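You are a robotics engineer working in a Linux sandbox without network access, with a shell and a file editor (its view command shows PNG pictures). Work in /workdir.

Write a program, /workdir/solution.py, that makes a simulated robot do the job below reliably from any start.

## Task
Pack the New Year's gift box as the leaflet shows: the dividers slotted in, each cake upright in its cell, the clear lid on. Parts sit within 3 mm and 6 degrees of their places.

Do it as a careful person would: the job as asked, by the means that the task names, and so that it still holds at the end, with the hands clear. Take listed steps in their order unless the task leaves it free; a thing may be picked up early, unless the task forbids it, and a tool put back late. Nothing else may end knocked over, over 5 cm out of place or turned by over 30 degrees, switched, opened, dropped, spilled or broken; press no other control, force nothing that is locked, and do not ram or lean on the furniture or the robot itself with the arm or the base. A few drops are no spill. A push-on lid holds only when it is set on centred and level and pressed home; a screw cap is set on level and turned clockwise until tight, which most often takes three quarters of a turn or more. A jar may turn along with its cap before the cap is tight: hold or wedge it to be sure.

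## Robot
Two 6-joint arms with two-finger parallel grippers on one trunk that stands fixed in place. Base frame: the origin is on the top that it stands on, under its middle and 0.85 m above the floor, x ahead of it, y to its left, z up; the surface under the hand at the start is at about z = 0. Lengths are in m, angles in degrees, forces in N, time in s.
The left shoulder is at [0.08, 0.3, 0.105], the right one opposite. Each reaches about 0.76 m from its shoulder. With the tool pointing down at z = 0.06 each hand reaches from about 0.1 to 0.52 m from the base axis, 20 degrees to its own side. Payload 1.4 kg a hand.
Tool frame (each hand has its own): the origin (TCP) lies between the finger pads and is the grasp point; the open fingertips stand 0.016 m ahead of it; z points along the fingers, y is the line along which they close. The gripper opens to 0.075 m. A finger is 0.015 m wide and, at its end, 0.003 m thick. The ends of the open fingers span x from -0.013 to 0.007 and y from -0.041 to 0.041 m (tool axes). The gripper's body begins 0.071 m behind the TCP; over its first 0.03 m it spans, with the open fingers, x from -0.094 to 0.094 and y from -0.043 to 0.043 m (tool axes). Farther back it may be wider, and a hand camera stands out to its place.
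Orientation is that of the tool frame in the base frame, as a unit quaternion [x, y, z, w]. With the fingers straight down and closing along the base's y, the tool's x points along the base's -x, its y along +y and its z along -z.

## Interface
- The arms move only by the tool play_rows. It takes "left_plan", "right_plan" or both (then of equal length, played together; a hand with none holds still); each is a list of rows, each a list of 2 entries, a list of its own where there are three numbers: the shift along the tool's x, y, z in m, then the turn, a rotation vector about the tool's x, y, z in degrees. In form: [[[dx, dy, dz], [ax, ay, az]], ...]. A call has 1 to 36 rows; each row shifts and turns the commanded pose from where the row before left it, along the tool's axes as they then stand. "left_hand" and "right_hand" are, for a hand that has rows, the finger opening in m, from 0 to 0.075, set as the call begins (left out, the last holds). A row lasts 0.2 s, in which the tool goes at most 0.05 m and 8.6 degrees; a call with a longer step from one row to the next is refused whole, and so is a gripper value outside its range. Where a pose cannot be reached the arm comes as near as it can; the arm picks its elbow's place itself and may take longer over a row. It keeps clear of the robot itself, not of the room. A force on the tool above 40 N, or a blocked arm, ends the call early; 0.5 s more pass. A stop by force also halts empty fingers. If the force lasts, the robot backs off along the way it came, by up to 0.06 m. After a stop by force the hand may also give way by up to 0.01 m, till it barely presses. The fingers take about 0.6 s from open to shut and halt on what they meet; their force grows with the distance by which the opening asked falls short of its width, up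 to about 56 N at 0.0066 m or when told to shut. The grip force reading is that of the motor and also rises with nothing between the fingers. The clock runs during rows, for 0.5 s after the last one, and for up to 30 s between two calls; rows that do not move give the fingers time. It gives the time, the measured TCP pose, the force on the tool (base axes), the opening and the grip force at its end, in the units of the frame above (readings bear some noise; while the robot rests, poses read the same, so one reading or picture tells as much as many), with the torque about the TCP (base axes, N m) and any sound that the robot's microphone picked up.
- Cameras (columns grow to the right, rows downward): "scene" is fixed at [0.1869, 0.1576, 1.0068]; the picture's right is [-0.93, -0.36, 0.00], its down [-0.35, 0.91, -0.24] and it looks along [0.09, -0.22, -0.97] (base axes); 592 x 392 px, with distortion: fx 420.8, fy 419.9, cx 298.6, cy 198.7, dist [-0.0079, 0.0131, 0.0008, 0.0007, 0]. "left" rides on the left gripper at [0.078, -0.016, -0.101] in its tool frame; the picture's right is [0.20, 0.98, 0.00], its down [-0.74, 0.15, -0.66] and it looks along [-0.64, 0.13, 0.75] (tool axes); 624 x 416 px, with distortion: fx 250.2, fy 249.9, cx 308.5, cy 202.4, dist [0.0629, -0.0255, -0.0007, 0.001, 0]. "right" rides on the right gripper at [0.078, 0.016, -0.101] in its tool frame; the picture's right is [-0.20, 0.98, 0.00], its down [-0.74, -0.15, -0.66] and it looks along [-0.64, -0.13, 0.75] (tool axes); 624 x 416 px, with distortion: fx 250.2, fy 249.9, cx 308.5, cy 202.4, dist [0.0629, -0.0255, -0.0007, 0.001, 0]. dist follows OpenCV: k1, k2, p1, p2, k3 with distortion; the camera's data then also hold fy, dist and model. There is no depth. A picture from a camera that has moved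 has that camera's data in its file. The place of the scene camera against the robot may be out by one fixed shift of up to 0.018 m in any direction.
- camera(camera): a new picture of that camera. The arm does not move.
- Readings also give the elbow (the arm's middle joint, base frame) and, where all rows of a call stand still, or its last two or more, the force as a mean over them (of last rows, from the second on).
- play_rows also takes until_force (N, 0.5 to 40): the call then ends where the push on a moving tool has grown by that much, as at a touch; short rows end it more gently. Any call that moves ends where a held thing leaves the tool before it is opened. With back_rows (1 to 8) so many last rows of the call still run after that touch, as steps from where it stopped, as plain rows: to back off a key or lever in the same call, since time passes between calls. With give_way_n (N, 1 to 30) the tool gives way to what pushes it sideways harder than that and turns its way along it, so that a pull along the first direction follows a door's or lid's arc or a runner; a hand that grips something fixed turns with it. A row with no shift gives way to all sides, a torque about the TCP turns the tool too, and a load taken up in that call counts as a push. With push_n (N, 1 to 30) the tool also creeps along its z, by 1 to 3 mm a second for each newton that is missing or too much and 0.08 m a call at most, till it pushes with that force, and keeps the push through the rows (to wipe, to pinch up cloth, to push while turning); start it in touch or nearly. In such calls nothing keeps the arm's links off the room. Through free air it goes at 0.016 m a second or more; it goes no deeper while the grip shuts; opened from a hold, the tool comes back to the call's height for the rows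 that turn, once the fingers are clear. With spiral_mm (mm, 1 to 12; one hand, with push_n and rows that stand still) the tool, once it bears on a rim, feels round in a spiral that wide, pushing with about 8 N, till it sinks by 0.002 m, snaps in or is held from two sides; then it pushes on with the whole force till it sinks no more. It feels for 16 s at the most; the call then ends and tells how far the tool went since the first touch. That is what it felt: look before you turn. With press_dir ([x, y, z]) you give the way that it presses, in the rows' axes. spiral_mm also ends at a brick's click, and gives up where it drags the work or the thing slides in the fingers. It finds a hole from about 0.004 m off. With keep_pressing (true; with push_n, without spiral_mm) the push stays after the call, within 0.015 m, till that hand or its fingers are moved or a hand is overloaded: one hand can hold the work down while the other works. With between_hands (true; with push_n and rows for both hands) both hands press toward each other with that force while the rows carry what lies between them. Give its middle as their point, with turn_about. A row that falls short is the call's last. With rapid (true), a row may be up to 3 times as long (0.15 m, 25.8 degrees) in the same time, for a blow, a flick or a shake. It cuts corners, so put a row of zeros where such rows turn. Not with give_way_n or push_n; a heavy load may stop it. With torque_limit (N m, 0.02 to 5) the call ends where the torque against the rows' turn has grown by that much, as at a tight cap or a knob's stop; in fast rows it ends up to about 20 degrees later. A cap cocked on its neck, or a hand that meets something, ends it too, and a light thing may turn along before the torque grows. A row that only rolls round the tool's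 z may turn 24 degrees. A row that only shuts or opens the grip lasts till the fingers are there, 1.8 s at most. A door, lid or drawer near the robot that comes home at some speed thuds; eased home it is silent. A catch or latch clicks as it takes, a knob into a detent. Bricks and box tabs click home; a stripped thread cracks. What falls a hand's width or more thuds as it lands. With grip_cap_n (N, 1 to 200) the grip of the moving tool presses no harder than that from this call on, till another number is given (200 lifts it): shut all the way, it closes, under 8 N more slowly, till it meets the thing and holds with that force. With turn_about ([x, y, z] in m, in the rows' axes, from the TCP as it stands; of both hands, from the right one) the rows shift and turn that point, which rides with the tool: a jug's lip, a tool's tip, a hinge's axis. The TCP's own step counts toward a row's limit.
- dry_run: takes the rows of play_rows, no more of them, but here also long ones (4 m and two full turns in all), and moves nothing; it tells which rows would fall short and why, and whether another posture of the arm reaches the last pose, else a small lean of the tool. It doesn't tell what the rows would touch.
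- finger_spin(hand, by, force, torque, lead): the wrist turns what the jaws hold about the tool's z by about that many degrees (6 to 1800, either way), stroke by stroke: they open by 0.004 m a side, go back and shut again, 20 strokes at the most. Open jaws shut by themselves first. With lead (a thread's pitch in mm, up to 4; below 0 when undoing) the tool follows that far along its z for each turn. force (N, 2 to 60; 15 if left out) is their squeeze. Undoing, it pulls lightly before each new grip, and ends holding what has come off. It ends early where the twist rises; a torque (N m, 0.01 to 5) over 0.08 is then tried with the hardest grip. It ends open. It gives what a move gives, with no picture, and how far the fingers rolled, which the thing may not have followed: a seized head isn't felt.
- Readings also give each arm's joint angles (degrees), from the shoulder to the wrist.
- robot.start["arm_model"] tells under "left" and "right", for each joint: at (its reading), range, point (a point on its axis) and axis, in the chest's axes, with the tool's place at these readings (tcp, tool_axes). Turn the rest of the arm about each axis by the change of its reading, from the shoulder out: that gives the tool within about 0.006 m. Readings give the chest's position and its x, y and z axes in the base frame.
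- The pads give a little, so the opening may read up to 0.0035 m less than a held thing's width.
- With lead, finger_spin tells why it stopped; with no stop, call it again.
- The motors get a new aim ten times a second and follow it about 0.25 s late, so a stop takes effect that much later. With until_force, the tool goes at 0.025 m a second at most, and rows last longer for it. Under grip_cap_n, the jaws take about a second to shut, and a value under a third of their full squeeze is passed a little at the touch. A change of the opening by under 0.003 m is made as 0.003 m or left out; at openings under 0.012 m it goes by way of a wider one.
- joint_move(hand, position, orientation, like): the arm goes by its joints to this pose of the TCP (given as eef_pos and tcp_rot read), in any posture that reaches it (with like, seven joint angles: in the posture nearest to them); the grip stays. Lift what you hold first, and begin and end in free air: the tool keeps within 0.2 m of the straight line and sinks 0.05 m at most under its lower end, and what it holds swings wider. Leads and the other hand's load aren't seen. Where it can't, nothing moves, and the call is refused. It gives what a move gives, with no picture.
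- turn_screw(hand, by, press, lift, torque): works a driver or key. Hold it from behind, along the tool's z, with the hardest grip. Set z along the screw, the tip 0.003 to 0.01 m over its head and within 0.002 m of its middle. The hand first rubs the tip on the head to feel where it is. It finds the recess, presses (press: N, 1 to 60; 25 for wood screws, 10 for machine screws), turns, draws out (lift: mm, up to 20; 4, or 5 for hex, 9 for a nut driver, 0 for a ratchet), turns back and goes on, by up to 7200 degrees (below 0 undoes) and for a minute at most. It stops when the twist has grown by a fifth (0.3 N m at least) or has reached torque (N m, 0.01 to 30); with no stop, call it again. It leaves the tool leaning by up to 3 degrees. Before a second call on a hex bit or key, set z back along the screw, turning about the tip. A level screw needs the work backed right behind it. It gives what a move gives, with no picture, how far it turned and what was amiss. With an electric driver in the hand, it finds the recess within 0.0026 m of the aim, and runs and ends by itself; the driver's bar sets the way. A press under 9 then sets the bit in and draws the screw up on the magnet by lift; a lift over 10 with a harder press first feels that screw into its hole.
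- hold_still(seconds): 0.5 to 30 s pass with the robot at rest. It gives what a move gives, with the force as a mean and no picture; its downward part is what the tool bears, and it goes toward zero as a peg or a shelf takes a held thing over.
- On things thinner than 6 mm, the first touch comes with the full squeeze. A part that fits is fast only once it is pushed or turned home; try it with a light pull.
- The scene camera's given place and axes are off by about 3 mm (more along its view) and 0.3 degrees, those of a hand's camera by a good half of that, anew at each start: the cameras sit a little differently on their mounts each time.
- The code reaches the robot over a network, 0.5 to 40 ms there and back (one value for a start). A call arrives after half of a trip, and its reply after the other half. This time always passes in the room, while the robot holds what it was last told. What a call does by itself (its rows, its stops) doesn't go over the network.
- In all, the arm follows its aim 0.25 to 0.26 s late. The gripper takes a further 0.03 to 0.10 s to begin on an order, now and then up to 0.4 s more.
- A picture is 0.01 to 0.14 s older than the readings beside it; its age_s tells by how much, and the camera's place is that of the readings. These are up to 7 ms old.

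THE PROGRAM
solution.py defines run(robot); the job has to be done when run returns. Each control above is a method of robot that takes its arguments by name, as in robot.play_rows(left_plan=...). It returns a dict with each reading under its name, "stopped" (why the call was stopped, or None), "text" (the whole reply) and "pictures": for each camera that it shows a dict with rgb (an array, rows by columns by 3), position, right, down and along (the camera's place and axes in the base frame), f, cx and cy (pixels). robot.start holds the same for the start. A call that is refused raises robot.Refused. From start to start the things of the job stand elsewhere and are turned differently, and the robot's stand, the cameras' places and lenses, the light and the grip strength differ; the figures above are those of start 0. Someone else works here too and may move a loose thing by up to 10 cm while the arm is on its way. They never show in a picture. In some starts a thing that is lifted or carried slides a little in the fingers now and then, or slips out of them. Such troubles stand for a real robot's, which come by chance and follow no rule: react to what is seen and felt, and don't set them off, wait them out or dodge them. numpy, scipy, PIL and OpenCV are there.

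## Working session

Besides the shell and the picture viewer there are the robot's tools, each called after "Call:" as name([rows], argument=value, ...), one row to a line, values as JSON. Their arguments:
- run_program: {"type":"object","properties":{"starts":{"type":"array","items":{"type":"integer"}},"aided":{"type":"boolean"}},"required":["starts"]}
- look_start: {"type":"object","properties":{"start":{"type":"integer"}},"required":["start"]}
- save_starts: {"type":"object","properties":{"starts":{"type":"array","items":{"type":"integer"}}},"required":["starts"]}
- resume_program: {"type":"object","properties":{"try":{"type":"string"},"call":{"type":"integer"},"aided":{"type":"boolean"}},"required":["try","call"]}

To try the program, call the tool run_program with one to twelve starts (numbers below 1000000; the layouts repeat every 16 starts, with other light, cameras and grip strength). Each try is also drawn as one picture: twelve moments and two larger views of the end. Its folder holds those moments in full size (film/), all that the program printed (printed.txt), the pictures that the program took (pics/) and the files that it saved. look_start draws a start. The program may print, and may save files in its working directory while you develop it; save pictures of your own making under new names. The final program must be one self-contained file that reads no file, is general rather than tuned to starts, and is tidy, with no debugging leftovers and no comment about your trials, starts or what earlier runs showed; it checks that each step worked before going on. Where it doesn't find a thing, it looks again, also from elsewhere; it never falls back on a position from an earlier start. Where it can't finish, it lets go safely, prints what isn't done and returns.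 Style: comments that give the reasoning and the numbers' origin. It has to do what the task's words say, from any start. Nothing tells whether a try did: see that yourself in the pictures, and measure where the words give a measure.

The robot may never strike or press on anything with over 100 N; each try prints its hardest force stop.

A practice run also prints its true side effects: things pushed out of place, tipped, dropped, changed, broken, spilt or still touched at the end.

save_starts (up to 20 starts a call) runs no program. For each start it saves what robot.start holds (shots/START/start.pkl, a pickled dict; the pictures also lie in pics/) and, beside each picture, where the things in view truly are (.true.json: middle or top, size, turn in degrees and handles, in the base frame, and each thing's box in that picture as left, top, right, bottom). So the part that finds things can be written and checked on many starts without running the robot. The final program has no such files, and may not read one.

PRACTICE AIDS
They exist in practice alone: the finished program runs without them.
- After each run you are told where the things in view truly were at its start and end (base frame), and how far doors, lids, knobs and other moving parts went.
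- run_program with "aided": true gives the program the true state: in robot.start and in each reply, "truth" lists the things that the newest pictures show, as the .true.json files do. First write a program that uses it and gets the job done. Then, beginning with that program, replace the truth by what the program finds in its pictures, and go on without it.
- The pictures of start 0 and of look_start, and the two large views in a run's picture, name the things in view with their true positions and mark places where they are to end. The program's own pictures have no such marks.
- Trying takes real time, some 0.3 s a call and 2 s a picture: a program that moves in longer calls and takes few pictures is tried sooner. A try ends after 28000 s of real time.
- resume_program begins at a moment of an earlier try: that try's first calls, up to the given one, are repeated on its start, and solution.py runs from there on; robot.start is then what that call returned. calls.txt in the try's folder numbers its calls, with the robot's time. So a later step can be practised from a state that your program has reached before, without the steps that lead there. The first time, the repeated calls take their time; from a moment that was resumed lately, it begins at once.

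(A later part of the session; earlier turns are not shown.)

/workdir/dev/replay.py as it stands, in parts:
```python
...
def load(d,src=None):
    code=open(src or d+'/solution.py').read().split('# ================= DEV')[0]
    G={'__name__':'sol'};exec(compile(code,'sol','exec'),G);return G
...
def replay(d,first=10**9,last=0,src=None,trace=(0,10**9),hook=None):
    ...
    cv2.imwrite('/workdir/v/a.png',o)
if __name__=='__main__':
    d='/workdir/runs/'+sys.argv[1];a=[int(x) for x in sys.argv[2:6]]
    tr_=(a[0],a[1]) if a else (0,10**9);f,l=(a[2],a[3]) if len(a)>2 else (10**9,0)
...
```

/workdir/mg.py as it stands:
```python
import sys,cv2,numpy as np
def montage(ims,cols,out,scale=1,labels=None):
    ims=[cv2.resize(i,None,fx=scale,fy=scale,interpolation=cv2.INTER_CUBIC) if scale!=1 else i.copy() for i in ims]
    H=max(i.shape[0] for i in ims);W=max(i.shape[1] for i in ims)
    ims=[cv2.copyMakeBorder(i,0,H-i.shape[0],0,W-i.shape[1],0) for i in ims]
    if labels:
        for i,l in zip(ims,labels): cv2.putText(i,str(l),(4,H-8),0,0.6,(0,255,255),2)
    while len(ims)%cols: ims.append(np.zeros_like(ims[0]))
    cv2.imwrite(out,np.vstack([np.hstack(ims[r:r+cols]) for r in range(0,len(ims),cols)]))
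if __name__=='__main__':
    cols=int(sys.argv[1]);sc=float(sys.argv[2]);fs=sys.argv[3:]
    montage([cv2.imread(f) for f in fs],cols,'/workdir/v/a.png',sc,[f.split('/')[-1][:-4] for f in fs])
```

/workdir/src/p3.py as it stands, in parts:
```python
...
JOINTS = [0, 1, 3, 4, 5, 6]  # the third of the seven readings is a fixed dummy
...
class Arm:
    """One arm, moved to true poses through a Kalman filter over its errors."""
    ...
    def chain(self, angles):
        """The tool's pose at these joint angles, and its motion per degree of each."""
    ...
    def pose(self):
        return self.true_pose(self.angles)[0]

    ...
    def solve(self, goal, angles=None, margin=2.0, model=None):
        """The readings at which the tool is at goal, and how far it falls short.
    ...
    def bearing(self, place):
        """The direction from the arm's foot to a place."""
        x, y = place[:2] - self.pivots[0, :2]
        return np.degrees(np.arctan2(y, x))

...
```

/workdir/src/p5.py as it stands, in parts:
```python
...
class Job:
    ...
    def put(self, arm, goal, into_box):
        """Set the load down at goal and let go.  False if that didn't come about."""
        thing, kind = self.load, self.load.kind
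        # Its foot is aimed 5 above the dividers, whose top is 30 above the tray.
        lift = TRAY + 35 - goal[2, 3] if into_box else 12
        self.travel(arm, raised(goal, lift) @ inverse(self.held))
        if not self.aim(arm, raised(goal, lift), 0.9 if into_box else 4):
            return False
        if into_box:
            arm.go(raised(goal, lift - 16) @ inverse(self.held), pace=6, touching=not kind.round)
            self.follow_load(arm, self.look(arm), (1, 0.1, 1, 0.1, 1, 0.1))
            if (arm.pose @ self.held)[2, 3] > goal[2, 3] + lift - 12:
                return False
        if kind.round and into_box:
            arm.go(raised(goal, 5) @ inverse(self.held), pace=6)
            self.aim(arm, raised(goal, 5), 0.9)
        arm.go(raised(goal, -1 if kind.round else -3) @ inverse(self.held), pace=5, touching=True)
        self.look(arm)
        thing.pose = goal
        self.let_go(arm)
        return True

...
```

```bash
cd /workdir/dev && cat > jl.py <<'E'
from replay import *
def collect(d):
    D=[]
    def hook(G,R,S):
        f=G['Arm'].go
        def go(s,*a,**k):
            q0,c0=s.angles.copy(),s.command.copy();L=s.leads.copy();f(s,*a,**k)
            D.append(dict(n=R.n,side=s.side,q0=q0,c0=c0,q=s.angles.copy(),c=s.command.copy(),L=L,touch=k.get('touching',False),legs=len(a),r=np.linalg.norm(s.pose[:2,3]-s.pivots[0,:2]),load=S['job'].load is not None))
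        G['Arm'].go=go
    replay(d,trace=(0,-1),hook=hook);return D
if __name__=='__main__':
    for r in sys.argv[1:]:
        D=collect('/workdir/runs/'+r);pickle.dump(D,open('/workdir/v/jl_%s.pkl'%r,'wb'))
        np.set_printoptions(precision=2,sign=' ',floatmode='fixed')
        for d in D: print(d['n'],d['side'][0],'T' if d['touch'] else ' ','%.0f'%d['r'],' '.join('%6.2f'%x for x in d['q']-d['q0']),'| lead',' '.join('%5.2f'%x for x in d['c']-d['q']))
E
python3 jl.py 006_start1
```

```text
Not done: put failed
1 r   338   0.03   0.28  -3.96   3.66  -0.04   0.02 | lead -0.03  1.07 -1.14  0.96  0.04 -0.02
2 r   201 -21.14 -30.98  34.15  -3.57   1.07  -1.22 | lead -0.38 -0.83  0.76 -0.97  0.44 -0.34
3 l   339   0.01   0.94  -6.69   5.96   0.02   0.09 | lead -0.01  0.52 -0.20  0.35 -0.02 -0.09
4 l   203 -20.97 -30.72  34.47  -3.90   0.84  -1.03 | lead -0.45 -1.25  0.91 -0.72  0.55 -0.66
6 r   287  58.44  18.88 -20.46   1.72  -1.22   1.32 | lead  0.40  1.05 -0.99  0.55  0.02 -0.12
8 r   284   8.90  -5.60   6.77  -2.90   2.81 -29.34 | lead  0.52 -1.18  0.92 -0.85  0.77 -0.64
10 r   284 -15.43  -0.93   1.52  -1.13   0.45  65.01 | lead -0.48 -1.11  0.70 -0.57  0.61  0.51
12 r   401  -9.96  23.05 -30.83   7.43  -0.67 -95.94 | lead -0.51  0.94 -0.76  0.35 -0.46 -0.92
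14 r   403  -0.13   0.24  20.22 -20.08   0.61  -0.54 | lead -0.45  0.71  0.75 -0.61  0.56 -0.55
16 r   402   0.56   0.27   3.19  -3.56  -0.76  -0.17 | lead  0.28  0.89  0.83 -0.78 -0.49 -0.38
19 r   403  -0.06  -0.54  -5.80   7.10  -0.10   0.02 | lead  0.29 -1.43 -0.54  0.24 -0.42 -0.38
21 r   402   0.04   0.01  -4.21   4.46  -0.03   0.05 | lead  0.25 -1.35 -1.10  0.79 -0.39 -0.43
22 r   256  20.83 -30.83  38.20  -8.85  -0.61  21.08 | lead  0.49 -1.33  1.08 -0.84 -0.27  0.71
24 r   256   0.20   0.87   3.16  -3.77   0.80   0.19 | lead  0.46  0.27  1.21 -1.00  0.64  0.63
26 r T 255   0.19   0.69   3.29  -4.08   0.13   0.19 | lead  0.27  0.41  1.10 -0.96  0.52  0.44
28 r T 255   0.39   0.29   2.13  -2.76  -0.08   0.39 | lead -0.12  1.17  2.53 -3.04 -1.13  0.05
31 r   253  -0.40  -2.18  -4.99   7.39  -0.02  -0.08 | lead -0.43 -1.00 -1.02  0.73 -0.40  0.14
33 r   253  -0.04  -0.72  -3.39   4.12  -0.00  -0.04 | lead -0.39 -1.19 -0.75  0.55 -0.40  0.18
34 r   314 -13.57  11.23 -11.33   0.07   1.57 -13.93 | lead -0.76  0.94 -1.65  1.13  0.61 -1.15
36 r   315   0.05   1.52   3.23  -4.94  -0.72   0.87 | lead -0.71  0.76  1.01 -0.96 -0.60  0.42
38 r   316  -0.12   0.99   3.24  -4.35   0.55  -0.62 | lead -0.62  1.00  0.70 -0.47  0.64 -0.84
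41 r   315  -0.22  -1.72  -4.85   6.91  -0.05  -0.38 | lead -0.38 -1.20 -1.12  0.71  0.49 -0.49
43 r   315  -0.00  -1.32  -4.01   4.97   0.04  -0.01 | lead -0.38 -0.74 -1.39  1.00  0.45 -0.48
44 r   288  13.80  -3.71   4.95  -1.05  -1.30 103.87 | lead  0.14 -1.19  0.94 -0.59 -0.71  0.26
46 r   286  -0.75   0.59   3.19  -3.39  -0.12  -0.75 | lead -0.55  0.84  0.83 -0.71 -0.72 -0.80
48 r T 286  -0.22   0.92   2.80  -3.65  -0.41  -0.10 | lead -0.41  0.92  0.74 -0.64 -0.39 -0.70
50 r T 286   0.44   0.73   2.10  -2.65   0.33   0.44 | lead  0.39  1.48  1.75 -2.23  0.86  0.68
53 r   285   0.05  -1.46  -5.24   7.26  -0.10  -0.05 | lead  0.26 -1.44 -0.92  0.70  0.73  0.31
55 r   285  -0.02  -0.75  -2.66   3.25   0.01  -0.02 | lead  0.28 -1.01 -0.95  0.64  0.72  0.33
56 r   344 -16.48   9.36 -11.55   0.66   1.19 -106.92 | lead -0.65  0.95 -1.12  0.59  0.48 -1.02
58 r   344   0.72   1.13   4.30  -5.59  -0.61   0.98 | lead  0.19  0.99  0.82 -0.87 -0.59  0.34
60 r   344  -0.55   1.19   2.97  -3.93   0.39  -0.80 | lead -0.49  0.94  0.71 -0.62  0.73 -0.79
63 r   343  -0.05  -1.19  -5.04   6.93   0.06  -0.03 | lead -0.50 -1.49 -1.01  0.62  0.33 -0.81
65 r   343  -0.03  -1.01  -4.09   4.76  -0.09  -0.04 | lead -0.47 -0.96 -1.47  1.16  0.42 -0.77
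66 r   255  10.05 -16.91  19.29  -2.67  -1.69 100.47 | lead  0.07 -1.12  0.94 -0.53 -0.55  0.16
68 r   251  -0.73   0.48   3.65  -3.56   0.67  -0.96 | lead -0.53  1.10  0.48 -0.52  0.50 -0.76
70 r   252   0.05   0.51  -0.34   0.53  -0.42   0.63 | lead -0.58  0.77 -1.16  0.74 -0.86  0.35
72 r T 253  -0.04   1.11   2.57  -3.91  -0.27  -0.61 | lead -0.54  0.53  1.01 -0.95 -0.60 -0.76
74 r T 252   0.05   0.79   2.28  -2.94   0.50   0.62 | lead -0.60  1.02  1.99 -2.43  0.59  0.32
77 r   250  -0.10  -1.89  -5.29   7.66   0.04   0.02 | lead -0.48 -1.22 -1.01  0.55  0.54  0.20
79 r   251  -0.06  -0.80  -2.50   2.97  -0.03  -0.06 | lead -0.43 -0.96 -1.06  0.78  0.57  0.26
80 r   373 -12.10  22.56 -27.62   3.59   1.17 -102.95 | lead -0.64  1.19 -1.17  0.58  0.43 -0.88
82 r   373   0.69   1.23   4.25  -5.40  -0.55   0.79 | lead  0.33  0.94  0.88 -0.84 -0.56  0.44
84 r   373   0.08   0.53   3.51  -4.07   0.46  -0.50 | lead  0.25  1.17  0.45 -0.51  0.57 -0.87
87 r   371   0.13  -1.26  -4.73   6.51   0.28   0.05 | lead  0.18 -1.18 -1.48  0.93  0.33 -0.53
89 r   372  -0.01  -0.51  -4.82   5.11  -0.07  -0.02 | lead  0.19 -1.20 -1.00  0.83  0.40 -0.51
90 r   223   4.26 -29.90  33.97  -4.82  -1.38  95.52 | lead  0.03 -0.82  0.65 -0.62 -0.62  0.15
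92 r   222  -0.84   1.21   3.20  -3.60  -0.02  -0.95 | lead -0.48  1.00  0.54 -0.54 -0.60 -0.84
94 r T 222   0.72   1.21   3.05  -3.99  -0.01   0.15 | lead -0.10  0.86  0.39 -0.32 -0.59 -0.99
96 r T 221  -0.62   0.96   1.99  -2.73  -0.29  -0.61 | lead -0.49  1.24  1.69 -2.26 -0.30 -0.38
99 r   220  -0.09  -2.00  -5.40   7.65  -0.02   0.02 | lead -0.36 -1.13 -1.06  0.80 -0.27 -0.38
101 r   220  -0.14  -1.58 -14.89  16.31  -0.04  -0.14 | lead -0.52 -0.95 -1.38  0.98 -0.23 -0.23
102 r   200 -50.86  -2.09  -1.47   2.65   1.57 -36.17 | lead -0.77 -0.31 -1.47  0.67  0.39 -0.81
103 l   304  84.57  22.17 -24.64   2.37   0.09  -1.06 | lead  0.47  0.96 -1.05  0.83  0.47  0.40
105 l   376  10.80  10.73 -14.98   2.24  -2.94  54.63 | lead  0.23  0.94 -0.97  0.74 -0.62  0.63
107 l   374 -21.73   0.18   0.73   0.38   1.24 -101.49 | lead -0.20 -1.23  0.56  0.36  0.54 -0.72
109 l   269 -13.20 -24.70  31.02 -10.97  -1.14  50.82 | lead -0.24 -1.43  1.33 -1.13 -0.43  0.81
111 l   264   0.41  -0.61  17.76 -17.31   0.58   0.13 | lead  0.39 -0.81  0.74 -0.92  0.84  0.68
113 l   266   0.07   1.06  -0.71  -0.15   0.18   0.10 | lead  0.56  0.61 -1.00 -0.77  0.74  0.58
115 l   265   0.25   0.72   2.67  -3.20   0.18  -0.01 | lead  0.40  0.80  0.86 -1.02  0.56  0.60
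118 l   263   0.04  -1.58  -4.90   7.10  -0.00  -0.08 | lead  0.41 -0.91 -1.46  0.82  0.57  0.72
120 l   262  -0.01  -1.01  -3.96   4.60   0.02  -0.00 | lead  0.41 -0.61 -1.46  1.08  0.55  0.72
121 l   441  16.89  45.05 -65.80  19.44  -0.70   0.80 | lead  0.26  1.44 -1.50  1.08 -0.48 -0.08
123 l   440  -0.01  -0.09   6.36  -4.40   0.85  -1.21 | lead  0.27 -1.77  0.84 -1.01  0.67 -0.35
125 l   439  -0.09  -1.08   1.17  -0.65  -0.71   0.62 | lead  0.36 -1.49  0.56 -0.77 -0.34  0.92
127 l   440   0.05  -0.05   0.25  -0.21   0.68   0.28 | lead  0.47 -1.79  0.31 -0.56  0.71  0.65
129 l   438   0.04  -0.54  -0.37   0.81   0.06   0.04 | lead  0.46 -1.18 -1.50  0.87  0.65  0.61
131 l   443   0.06   0.37  -1.36  -0.09  -0.02   0.07 | lead  0.41  0.76 -0.32 -1.30  0.67  0.54
133 l   443   0.03  -0.11   0.53  -0.72   0.15  -0.54 | lead  0.40  1.13  1.02 -0.58  0.52 -0.60
135 l   436  -0.03  -0.17   2.01   0.32   0.09   0.67 | lead  0.47  1.28 -0.84  1.55  0.43  0.63
```

```bash
cd /workdir/dev && python3 jl.py 006_start3 >/dev/null; cat > jl2.py <<'E'
from lib import *
class R: pass
rows=[]
for r,i in(('006_start1',1),('006_start3',3)):
    D=pickle.load(open('/workdir/v/jl_%s.pkl'%r,'rb'));rb=R();rb.start,LOG=pickle.load(open('/workdir/runs/%s/log.pkl'%r,'rb'));A={s:Arm(rb,s) for s in('left','right')}
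    dd=[]
    for d in D:
        a=A[d['side']];co=np.array(LOG[d['n']-1][2][d['side']+'_joint angles'])[JOINTS];dd.append(co-d['q'])
        if d['touch']: continue
        L=d['c']-d['q'];J=a.chain(d['q'])[1];x=J@L;X=np.linalg.solve(J,np.r_[x[:3],0,0,0])
        rows.append((d['q']-d['q0'],L,X,d['r'],d['side']))
    print('coarse-fine',np.mean(dd,0),np.std(dd,0))
for j in range(6):
    S=[r for r in rows if abs(r[0][j])>.35]
    y=np.array([r[1][j] for r in S]);s=np.array([np.sign(r[0][j]) for r in S]);X=np.array([r[2][j] for r in S]);rr=np.array([r[3]-300 for r in S])/100
    for nm,M in(('plain',np.c_[s,s*0+1]),('reach',np.c_[s,s*0+1,s*rr,rr]),('pos',np.c_[s,s*0+1,X])):
        b=np.linalg.lstsq(M,y,rcond=None)[0];print(j,nm,len(y),b,'rms %.2f'%np.std(y-M@b))
E
python3 jl2.py
```

```text
coarse-fine [-0.01 -0.   -0.01  0.02  0.   -0.02] [0.05 0.07 0.11 0.09 0.05 0.07]
coarse-fine [-0.04 -0.   -0.03  0.01 -0.02 -0.02] [0.04 0.06 0.07 0.06 0.06 0.06]
0 plain 55 [ 0.38 -0.02] rms 0.16
0 reach 55 [ 0.38 -0.02 -0.01  0.02] rms 0.16
0 pos 55 [ 0.3  -0.02  0.19] rms 0.15
1 plain 93 [ 1.02 -0.1 ] rms 0.24
1 reach 93 [ 1.01 -0.14  0.18 -0.02] rms 0.21
1 pos 93 [ 1.01 -0.11  0.02] rms 0.24
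2 plain 112 [ 0.89 -0.11] rms 0.32
2 reach 112 [ 0.91 -0.12 -0.09  0.01] rms 0.32
2 pos 112 [ 0.89 -0.11 -0.  ] rms 0.32
3 plain 107 [ 0.65 -0.04] rms 0.26
3 reach 107 [ 0.65 -0.04  0.01 -0.05] rms 0.25
3 pos 107 [ 0.64 -0.04  0.  ] rms 0.26
4 plain 59 [ 0.59 -0.02] rms 0.18
4 reach 59 [ 0.59 -0.03 -0.    0.03] rms 0.18
4 pos 59 [ 0.57 -0.01 -1.  ] rms 0.18
5 plain 63 [ 0.62 -0.03] rms 0.28
5 reach 63 [ 0.61 -0.03  0.02  0.  ] rms 0.28
5 pos 63 [ 0.57 -0.03  0.14] rms 0.27
```

```bash
cd /workdir/dev && cat >> jl2.py <<'E'
F=np.array([.38,1.02,.89,.65,.59,.62]);S0=np.array([-.02,-.1,-.11,-.04,-.02,-.03])
print()
E=[]
for r,i in(('006_start1',1),('006_start3',3)):
    D=pickle.load(open('/workdir/v/jl_%s.pkl'%r,'rb'));rb=R();rb.start,LOG=pickle.load(open('/workdir/runs/%s/log.pkl'%r,'rb'));A={s:Arm(rb,s) for s in('left','right')}
    for d in D:
        t=d['q']-d['q0']
        if d['touch'] or (abs(t[1:4])<.3).any(): continue
        res=d['c']-d['q']-np.sign(t)*F-S0;res[[0,4,5]]=0;a=A[d['side']];P,J=a.chain(d['q']);x=J@res;b=np.radians(a.bearing(P[:3,3]));u=np.array([np.cos(b),np.sin(b),0])
        E.append(res[1:4])
        if i==1: print(d['n'],'r%.0f'%d['r'],t[1:4],'res',res[1:4],'radial %.1f z %.1f pitch %.2f'%(x[:3]@u,x[2],res[1:4].sum()))
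print(np.corrcoef(np.array(E).T));w,v=np.linalg.eigh(np.cov(np.array(E).T));print(np.sqrt(w),v)
E
python3 jl2.py | tail -62
```

```text
4 reach 59 [ 0.59 -0.03 -0.    0.03] rms 0.18
4 pos 59 [ 0.57 -0.01 -1.  ] rms 0.18
5 plain 63 [ 0.62 -0.03] rms 0.28
5 reach 63 [ 0.61 -0.03  0.02  0.  ] rms 0.28
5 pos 63 [ 0.57 -0.03  0.14] rms 0.27

2 r201 [-30.98  34.15  -3.57] res [ 0.29 -0.02 -0.28] radial 1.5 z -1.1 pitch -0.00
3 r339 [ 0.94 -6.69  5.96] res [-0.4   0.8  -0.26] radial -2.0 z -0.8 pitch 0.14
4 r203 [-30.72  34.47  -3.9 ] res [-0.13  0.13 -0.03] radial -0.5 z -0.1 pitch -0.02
6 r287 [ 18.88 -20.46   1.72] res [ 0.13  0.01 -0.06] radial 0.3 z -0.7 pitch 0.08
8 r284 [-5.6   6.77 -2.9 ] res [-0.06  0.14 -0.16] radial 0.1 z -0.4 pitch -0.08
10 r284 [-0.93  1.52 -1.13] res [ 0.01 -0.08  0.12] radial -0.2 z 0.3 pitch 0.05
12 r401 [ 23.05 -30.83   7.43] res [ 0.02  0.24 -0.26] radial 0.3 z -1.2 pitch 0.00
19 r403 [-0.54 -5.8   7.1 ] res [-0.31  0.46 -0.37] radial -0.4 z -0.0 pitch -0.22
22 r256 [-30.83  38.2   -8.85] res [-0.21  0.3  -0.15] radial -0.8 z -0.4 pitch -0.06
24 r256 [ 0.87  3.16 -3.77] res [-0.65  0.43 -0.31] radial -0.5 z 0.7 pitch -0.54
31 r253 [-2.18 -4.99  7.39] res [ 0.12 -0.02  0.12] radial -0.5 z -0.3 pitch 0.22
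33 r253 [-0.72 -3.39  4.12] res [-0.07  0.25 -0.06] radial -1.0 z -0.7 pitch 0.13
36 r315 [ 1.52  3.23 -4.94] res [-0.16  0.23 -0.27] radial 0.0 z -0.2 pitch -0.20
38 r316 [ 0.99  3.24 -4.35] res [ 0.08 -0.08  0.22] radial -0.5 z -0.0 pitch 0.22
41 r315 [-1.72 -4.85  6.91] res [-0.08 -0.12  0.1 ] radial 0.2 z 0.9 pitch -0.09
43 r315 [-1.32 -4.01  4.97] res [ 0.38 -0.39  0.39] radial 0.1 z -0.2 pitch 0.39
44 r288 [-3.71  4.95 -1.05] res [-0.07  0.16  0.1 ] radial -1.2 z -0.3 pitch 0.19
46 r286 [ 0.59  3.19 -3.39] res [-0.08  0.05 -0.02] radial -0.1 z 0.2 pitch -0.05
53 r285 [-1.46 -5.24  7.26] res [-0.32  0.08  0.09] radial -0.6 z 1.2 pitch -0.15
55 r285 [-0.75 -2.66  3.25] res [0.11 0.05 0.03] radial -0.4 z -0.7 pitch 0.18
56 r344 [  9.36 -11.55   0.66] res [ 0.03 -0.12 -0.02] radial 0.7 z 0.3 pitch -0.11
58 r344 [ 1.13  4.3  -5.59] res [ 0.07  0.04 -0.18] radial 0.5 z -0.6 pitch -0.07
60 r344 [ 1.19  2.97 -3.93] res [ 0.02 -0.07  0.07] radial 0.0 z 0.2 pitch 0.03
63 r343 [-1.19 -5.04  6.93] res [-0.37 -0.01  0.01] radial 0.2 z 2.0 pitch -0.37
65 r343 [-1.01 -4.09  4.76] res [ 0.16 -0.47  0.55] radial -0.1 z 1.2 pitch 0.23
66 r255 [-16.91  19.29  -2.67] res [-0.    0.16  0.16] radial -1.4 z -0.5 pitch 0.31
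68 r251 [ 0.48  3.65 -3.56] res [ 0.18 -0.3   0.17] radial 0.7 z 0.5 pitch 0.05
70 r252 [ 0.51 -0.34  0.53] res [-0.15 -0.16  0.13] radial 0.3 z 1.2 pitch -0.18
77 r250 [-1.89 -5.29  7.66] res [-0.1  -0.01 -0.06] radial 0.4 z 0.4 pitch -0.17
79 r251 [-0.8  -2.5   2.97] res [ 0.16 -0.06  0.17] radial -0.5 z -0.3 pitch 0.27
80 r373 [ 22.56 -27.62   3.59] res [ 0.27 -0.17 -0.03] radial 0.8 z -0.9 pitch 0.07
82 r373 [ 1.23  4.25 -5.4 ] res [ 0.02  0.1  -0.15] radial 0.1 z -0.6 pitch -0.03
84 r373 [ 0.53  3.51 -4.07] res [ 0.25 -0.33  0.18] radial 0.7 z -0.1 pitch 0.10
87 r371 [-1.26 -4.73  6.51] res [-0.06 -0.48  0.32] radial 1.0 z 2.4 pitch -0.22
89 r372 [-0.51 -4.82  5.11] res [-0.08 -0.    0.22] radial -0.9 z 0.6 pitch 0.14
90 r223 [-29.9   33.97  -4.82] res [ 0.3  -0.13  0.07] radial 0.3 z -0.5 pitch 0.24
92 r222 [ 1.21  3.2  -3.6 ] res [ 0.08 -0.24  0.15] radial 0.5 z 0.7 pitch -0.01
99 r220 [-2.   -5.4   7.65] res [-0.01 -0.06  0.19] radial -0.5 z 0.3 pitch 0.12
101 r220 [ -1.58 -14.89  16.31] res [ 0.17 -0.38  0.37] radial 0.1 z 1.1 pitch 0.16
102 r200 [-2.09 -1.47  2.65] res [ 0.81 -0.47  0.06] radial 2.1 z -0.6 pitch 0.41
103 r304 [ 22.17 -24.64   2.37] res [ 0.04 -0.05  0.22] radial -0.7 z 0.2 pitch 0.21
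105 r376 [ 10.73 -14.98   2.24] res [0.02 0.03 0.13] radial -0.6 z -0.2 pitch 0.18
109 r269 [-24.7   31.02 -10.97] res [-0.31  0.55 -0.44] radial -0.5 z -1.1 pitch -0.20
111 r264 [ -0.61  17.76 -17.31] res [ 0.31 -0.04 -0.23] radial 1.0 z -1.2 pitch 0.04
115 r265 [ 0.72  2.67 -3.2 ] res [-0.12  0.08 -0.33] radial 1.0 z 0.1 pitch -0.36
118 r263 [-1.58 -4.9   7.1 ] res [ 0.21 -0.46  0.21] radial 1.3 z 1.0 pitch -0.05
120 r262 [-1.01 -3.96  4.6 ] res [ 0.51 -0.46  0.47] radial 0.1 z -0.1 pitch 0.52
121 r441 [ 45.05 -65.8   19.44] res [ 0.52 -0.5   0.47] radial -0.4 z -1.7 pitch 0.50
125 r439 [-1.08  1.17 -0.65] res [-0.37 -0.22 -0.08] radial 1.2 z 3.5 pitch -0.67
129 r438 [-0.54 -0.37  0.81] res [-0.06 -0.5   0.26] radial 0.7 z 2.5 pitch -0.31
[[ 1.   -0.68  0.52]
 [-0.68  1.   -0.78]
 [ 0.52 -0.78  1.  ]]
[0.11 0.17 0.39] [[ 0.32  0.81 -0.49]
 [ 0.75  0.1   0.66]
 [ 0.58 -0.58 -0.57]]
```

```bash
cd /workdir/dev && cat > jl3.py <<'E'
from lib import *
F=np.array([.38,1.02,.89,.65,.59,.62]);S0=np.array([-.02,-.1,-.11,-.04,-.02,-.03])
A,B=[pickle.load(open('/workdir/v/jl_%s.pkl'%r,'rb')) for r in('006_start1','006_start3')]
P=[];k0=0
for a in A:
    t=a['q']-a['q0']
    if a['touch'] or (abs(t[1:4])<.3).any(): continue
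    c=[b for b in B if b['side']==a['side'] and abs(b['q']-a['q']).max()<8 and np.all(np.sign(b['q']-b['q0'])[1:4]==np.sign(t)[1:4]) and abs(b['q']-b['q0']-t).max()<3+.15*abs(t).max() and abs(b['n']-a['n'])<10]
    if not c: continue
    b=min(c,key=lambda b:abs(b['q']-a['q']).sum()+abs(b['q0']-a['q0']).sum())
    r=[(d['c']-d['q']-np.sign(t)*F-S0)[1:4] for d in(a,b)];P.append(r);print(a['n'],b['n'],*r)
P=np.array(P)
for j in range(3): print(np.corrcoef(P[:,0,j],P[:,1,j])[0,1])
E
python3 jl3.py
```

```text
2 2 [ 0.29 -0.02 -0.28] [ 0.09  0.27 -0.18]
3 3 [-0.4   0.8  -0.26] [ 0.18 -0.19  0.02]
4 4 [-0.13  0.13 -0.03] [ 0.05 -0.11  0.2 ]
6 6 [ 0.13  0.01 -0.06] [-0.08  0.1  -0.36]
8 8 [-0.06  0.14 -0.16] [ 0.17 -0.19  0.18]
10 10 [ 0.01 -0.08  0.12] [ 0.26 -0.3   0.37]
12 12 [ 0.02  0.24 -0.26] [ 0.2  -0.01  0.16]
63 55 [-0.37 -0.01  0.01] [ 0.11 -0.08  0.2 ]
87 79 [-0.06 -0.48  0.32] [ 0.22 -0.42  0.09]
-0.23369602581774565
0.18489002715216823
0.3018440573649918
```

View /workdir/v/a.png

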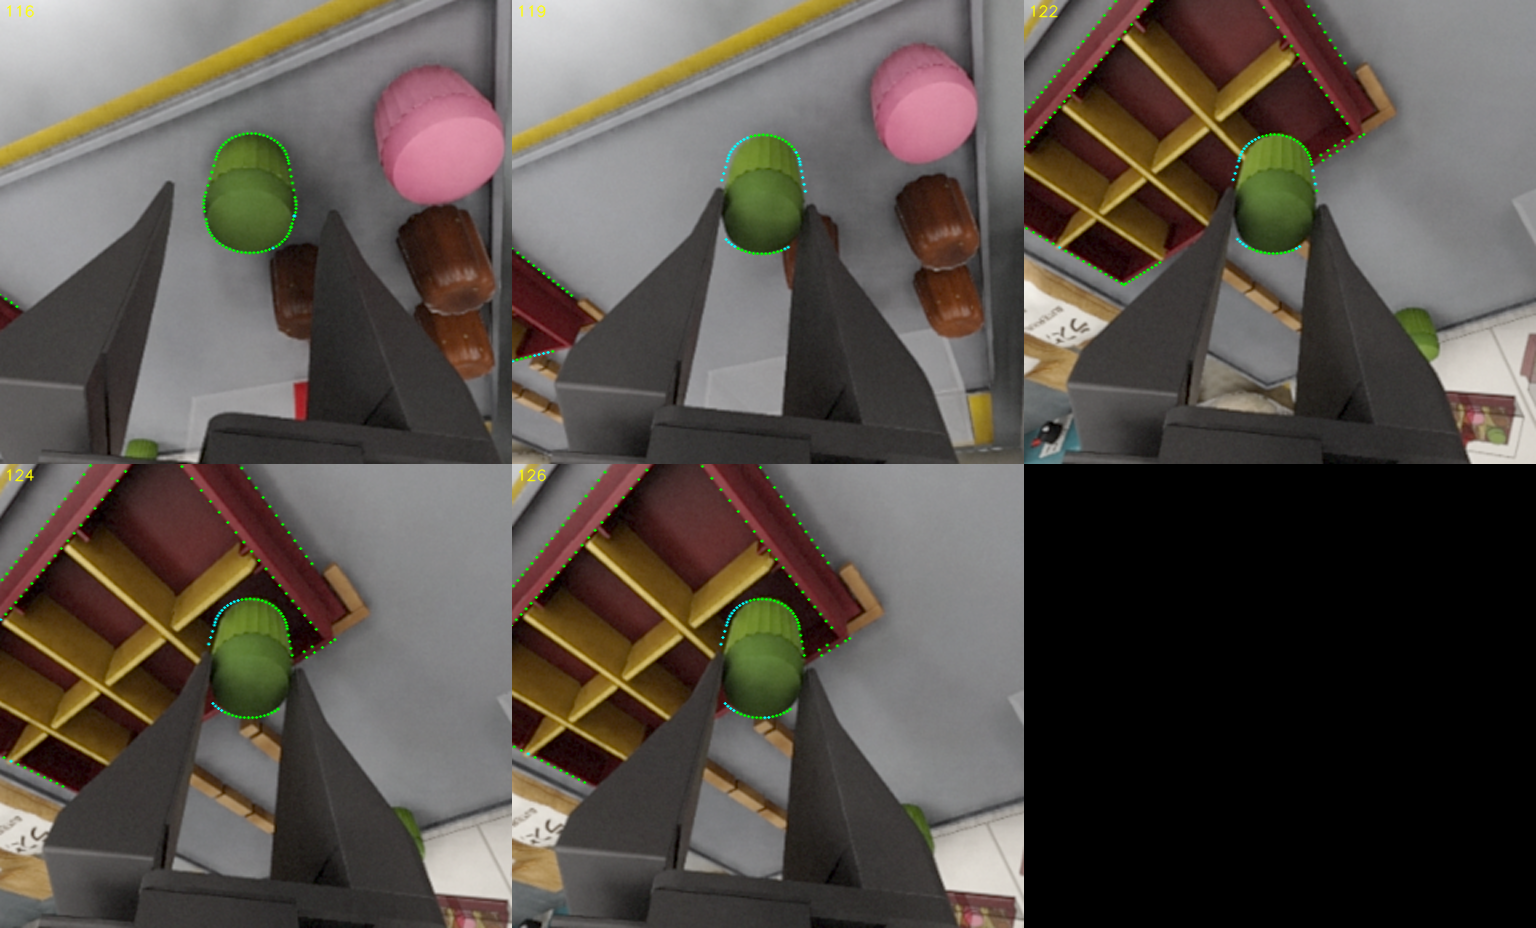

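```bash
cd /workdir && python3 - <<'E'
import json,pickle,glob
for c in('scene','left'):
    j=json.load(open(f'shots/1/pics/000_{c}.true.json'))
    print([k for k in j])
    for t in j['things']:
        if 'lid' in t['name'] or t['name']=='gift box' or 'size' not in t: print(t)
s,L=pickle.load(open('runs/006_start1/log.pkl','rb'))
for i in (16,17,18,20,116,117,119,120): print(i+1,L[i][0],L[i][2].get('left_opening'),L[i][2].get('left_grip_force'),L[i][2].get('right_opening'),L[i][2].get('right_grip_force'))
print(L[116][2]['text']); print(L[27][2]['text'])
print([t for t in L[30][2]['truth'] if 'long' in t['name'] or t['name']=='gift box'])
E
ls runs/005_start1/pics | head -50 | tr '\n' ' '
```

```text
['time_s', 'things']
{'name': 'gift box lid', 'centre': [0.488, 0.058, 0.044], 'size': [0.191, 0.103, 0.066], 'yaw': -96.0, 'tilt': 0, 'foot_top_z': [0.011, 0.077], 'box': [223, 113, 307, 165]}
{'name': 'shop scale tare button', 'centre': [0.418, 0.302, 0.064], 'handles': [[0.418, 0.302, 0.066]], 'moves': 'slides', 'axis': [0.51, -0.05, -0.86], 'now': -0.0, 'shut_open': [0.0, 0.002], 'box': [158, 173, 166, 181]}
['time_s', 'things']
{'name': 'gift box lid', 'centre': [0.488, 0.058, 0.044], 'size': [0.191, 0.103, 0.066], 'yaw': -96.0, 'tilt': 0, 'foot_top_z': [0.011, 0.077], 'box': [-23, 98, 160, 244]}
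{'name': 'shop scale tare button', 'centre': [0.418, 0.302, 0.064], 'handles': [[0.418, 0.302, 0.066]], 'moves': 'slides', 'axis': [0.51, -0.05, -0.86], 'now': -0.0, 'shut_open': [0.0, 0.002], 'box': [300, 151, 325, 177]}
17 camera None None None None
18 play_rows 0.0751 0.0 0.0011 26.3
19 play_rows 0.0751 0.0 0.0011 51.9
21 play_rows 0.0751 0.0 0.0011 52.6
117 play_rows 0.0297 1.7 0.0748 0.0
118 play_rows 0.0289 3.7 0.0748 0.1
120 play_rows 0.0289 3.0 0.0748 0.1
121 play_rows 0.0289 3.2 0.0748 0.0
time: 165.5
left_eef_pos: [0.2527, 0.1249, 0.0532]
left_tcp_rot: [0.324, 0.945, -0.029, 0.036]
left_contact_force: [-0.1, -0.4, 2.2]
left_mean force: [0.36, 0.48, 2.69]
left_torque: [0.03, 0.04, -0.04]
left_opening: 0.0297
left_grip_force: 1.7
left_joint angles: [40.7, 4.6, 0.0, 115.7, 54.6, 88.5, 3.0]
left_elbow: [0.0911, 0.2729, 0.368]
right_eef_pos: [0.234, -0.3834, 0.1527]
right_tcp_rot: [0.2, 0.979, -0.024, 0.013]
right_contact_force: [-0.3, 2.1, -3.4]
right_mean force: [0.72, 1.67, -3.33]
right_torque: [0.0, -0.06, -0.05]
right_opening: 0.0748
right_grip_force: 0.0
right_joint angles: [-23.5, -9.3, 0.0, 106.5, 80.7, 92.4, -0.4]
right_elbow: [0.0392, -0.291, 0.366]
left joints allow a turn about the tool's z of: [130.0, -120.0]
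chest position: [-0.0, -0.0002, 0.1051]
chest axes: [[1.0, 0.0, 0.0], [0.0, 1.0, 0.0], [0.0, 0.0, 1.0]]
time: 44.0
left_eef_pos: [0.2503, 0.3718, 0.1493]
left_tcp_rot: [-0.176, 0.984, 0.002, -0.001]
left_contact_force: [4.2, 0.4, 3.5]
left_torque: [-0.09, 0.06, 0.04]
left_opening: 0.0751
left_grip_force: 0.0
left_joint angles: [-20.4, -5.1, 0.0, 104.0, 81.2, 90.3, -0.1]
left_elbow: [0.0572, 0.299, 0.368]
right_eef_pos: [0.2572, -0.1571, 0.0486]
right_tcp_rot: [-0.654, 0.756, -0.014, 0.026]
right_contact_force: [3.4, 2.4, 13.4]
right_torque: [-0.06, 0.19, 0.04]
right_opening: 0.0011
right_grip_force: 27.1
right_joint angles: [43.6, 1.0, 0.0, 121.2, 55.0, 91.8, -38.2]
right_elbow: [0.0781, -0.283, 0.3691]
right joints allow a turn about the tool's z of: [170.0, -80.0]
chest position: [-0.0, -0.0002, 0.1051]
chest axes: [[1.0, 0.0, 0.0001], [0.0, 1.0, -0.0001], [-0.0001, 0.0001, 1.0]]
[{'name': 'long divider', 'centre': [0.262, -0.144, 0.03], 'size': [0.174, 0.002, 0.027], 'yaw': -96.0, 'tilt': 0, 'foot_top_z': [0.016, 0.043]}, {'name': 'gift box', 'centre': [0.262, -0.144, 0.025], 'size': [0.193, 0.105, 0.027], 'yaw': -96.0, 'tilt': 0, 'foot_top_z': [0.011, 0.038]}]
000_left.json 000_left.png 000_right.json 000_right.png 000_scene.json 000_scene.png 007_right.json 007_right.png 010_right.json 010_right.png 013_right.json 013_right.png 016_right.json 016_right.png 020_right.json 020_right.png 023_right.json 023_right.png 026_right.json 026_right.png 030_right.json 030_right.png 033_right.json 033_right.png 036_right.json 036_right.png 039_right.json 039_right.png 043_right.json 043_right.png 046_right.json 046_right.png 049_right.json 049_right.png 053_right.json 053_right.png 056_right.json 056_right.png 059_right.json 059_right.png 062_right.json 062_right.png 066_right.json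 066_right.png 069_right.json 069_right.png 072_right.json 072_right.png 104_right.json 104_right.png 
```

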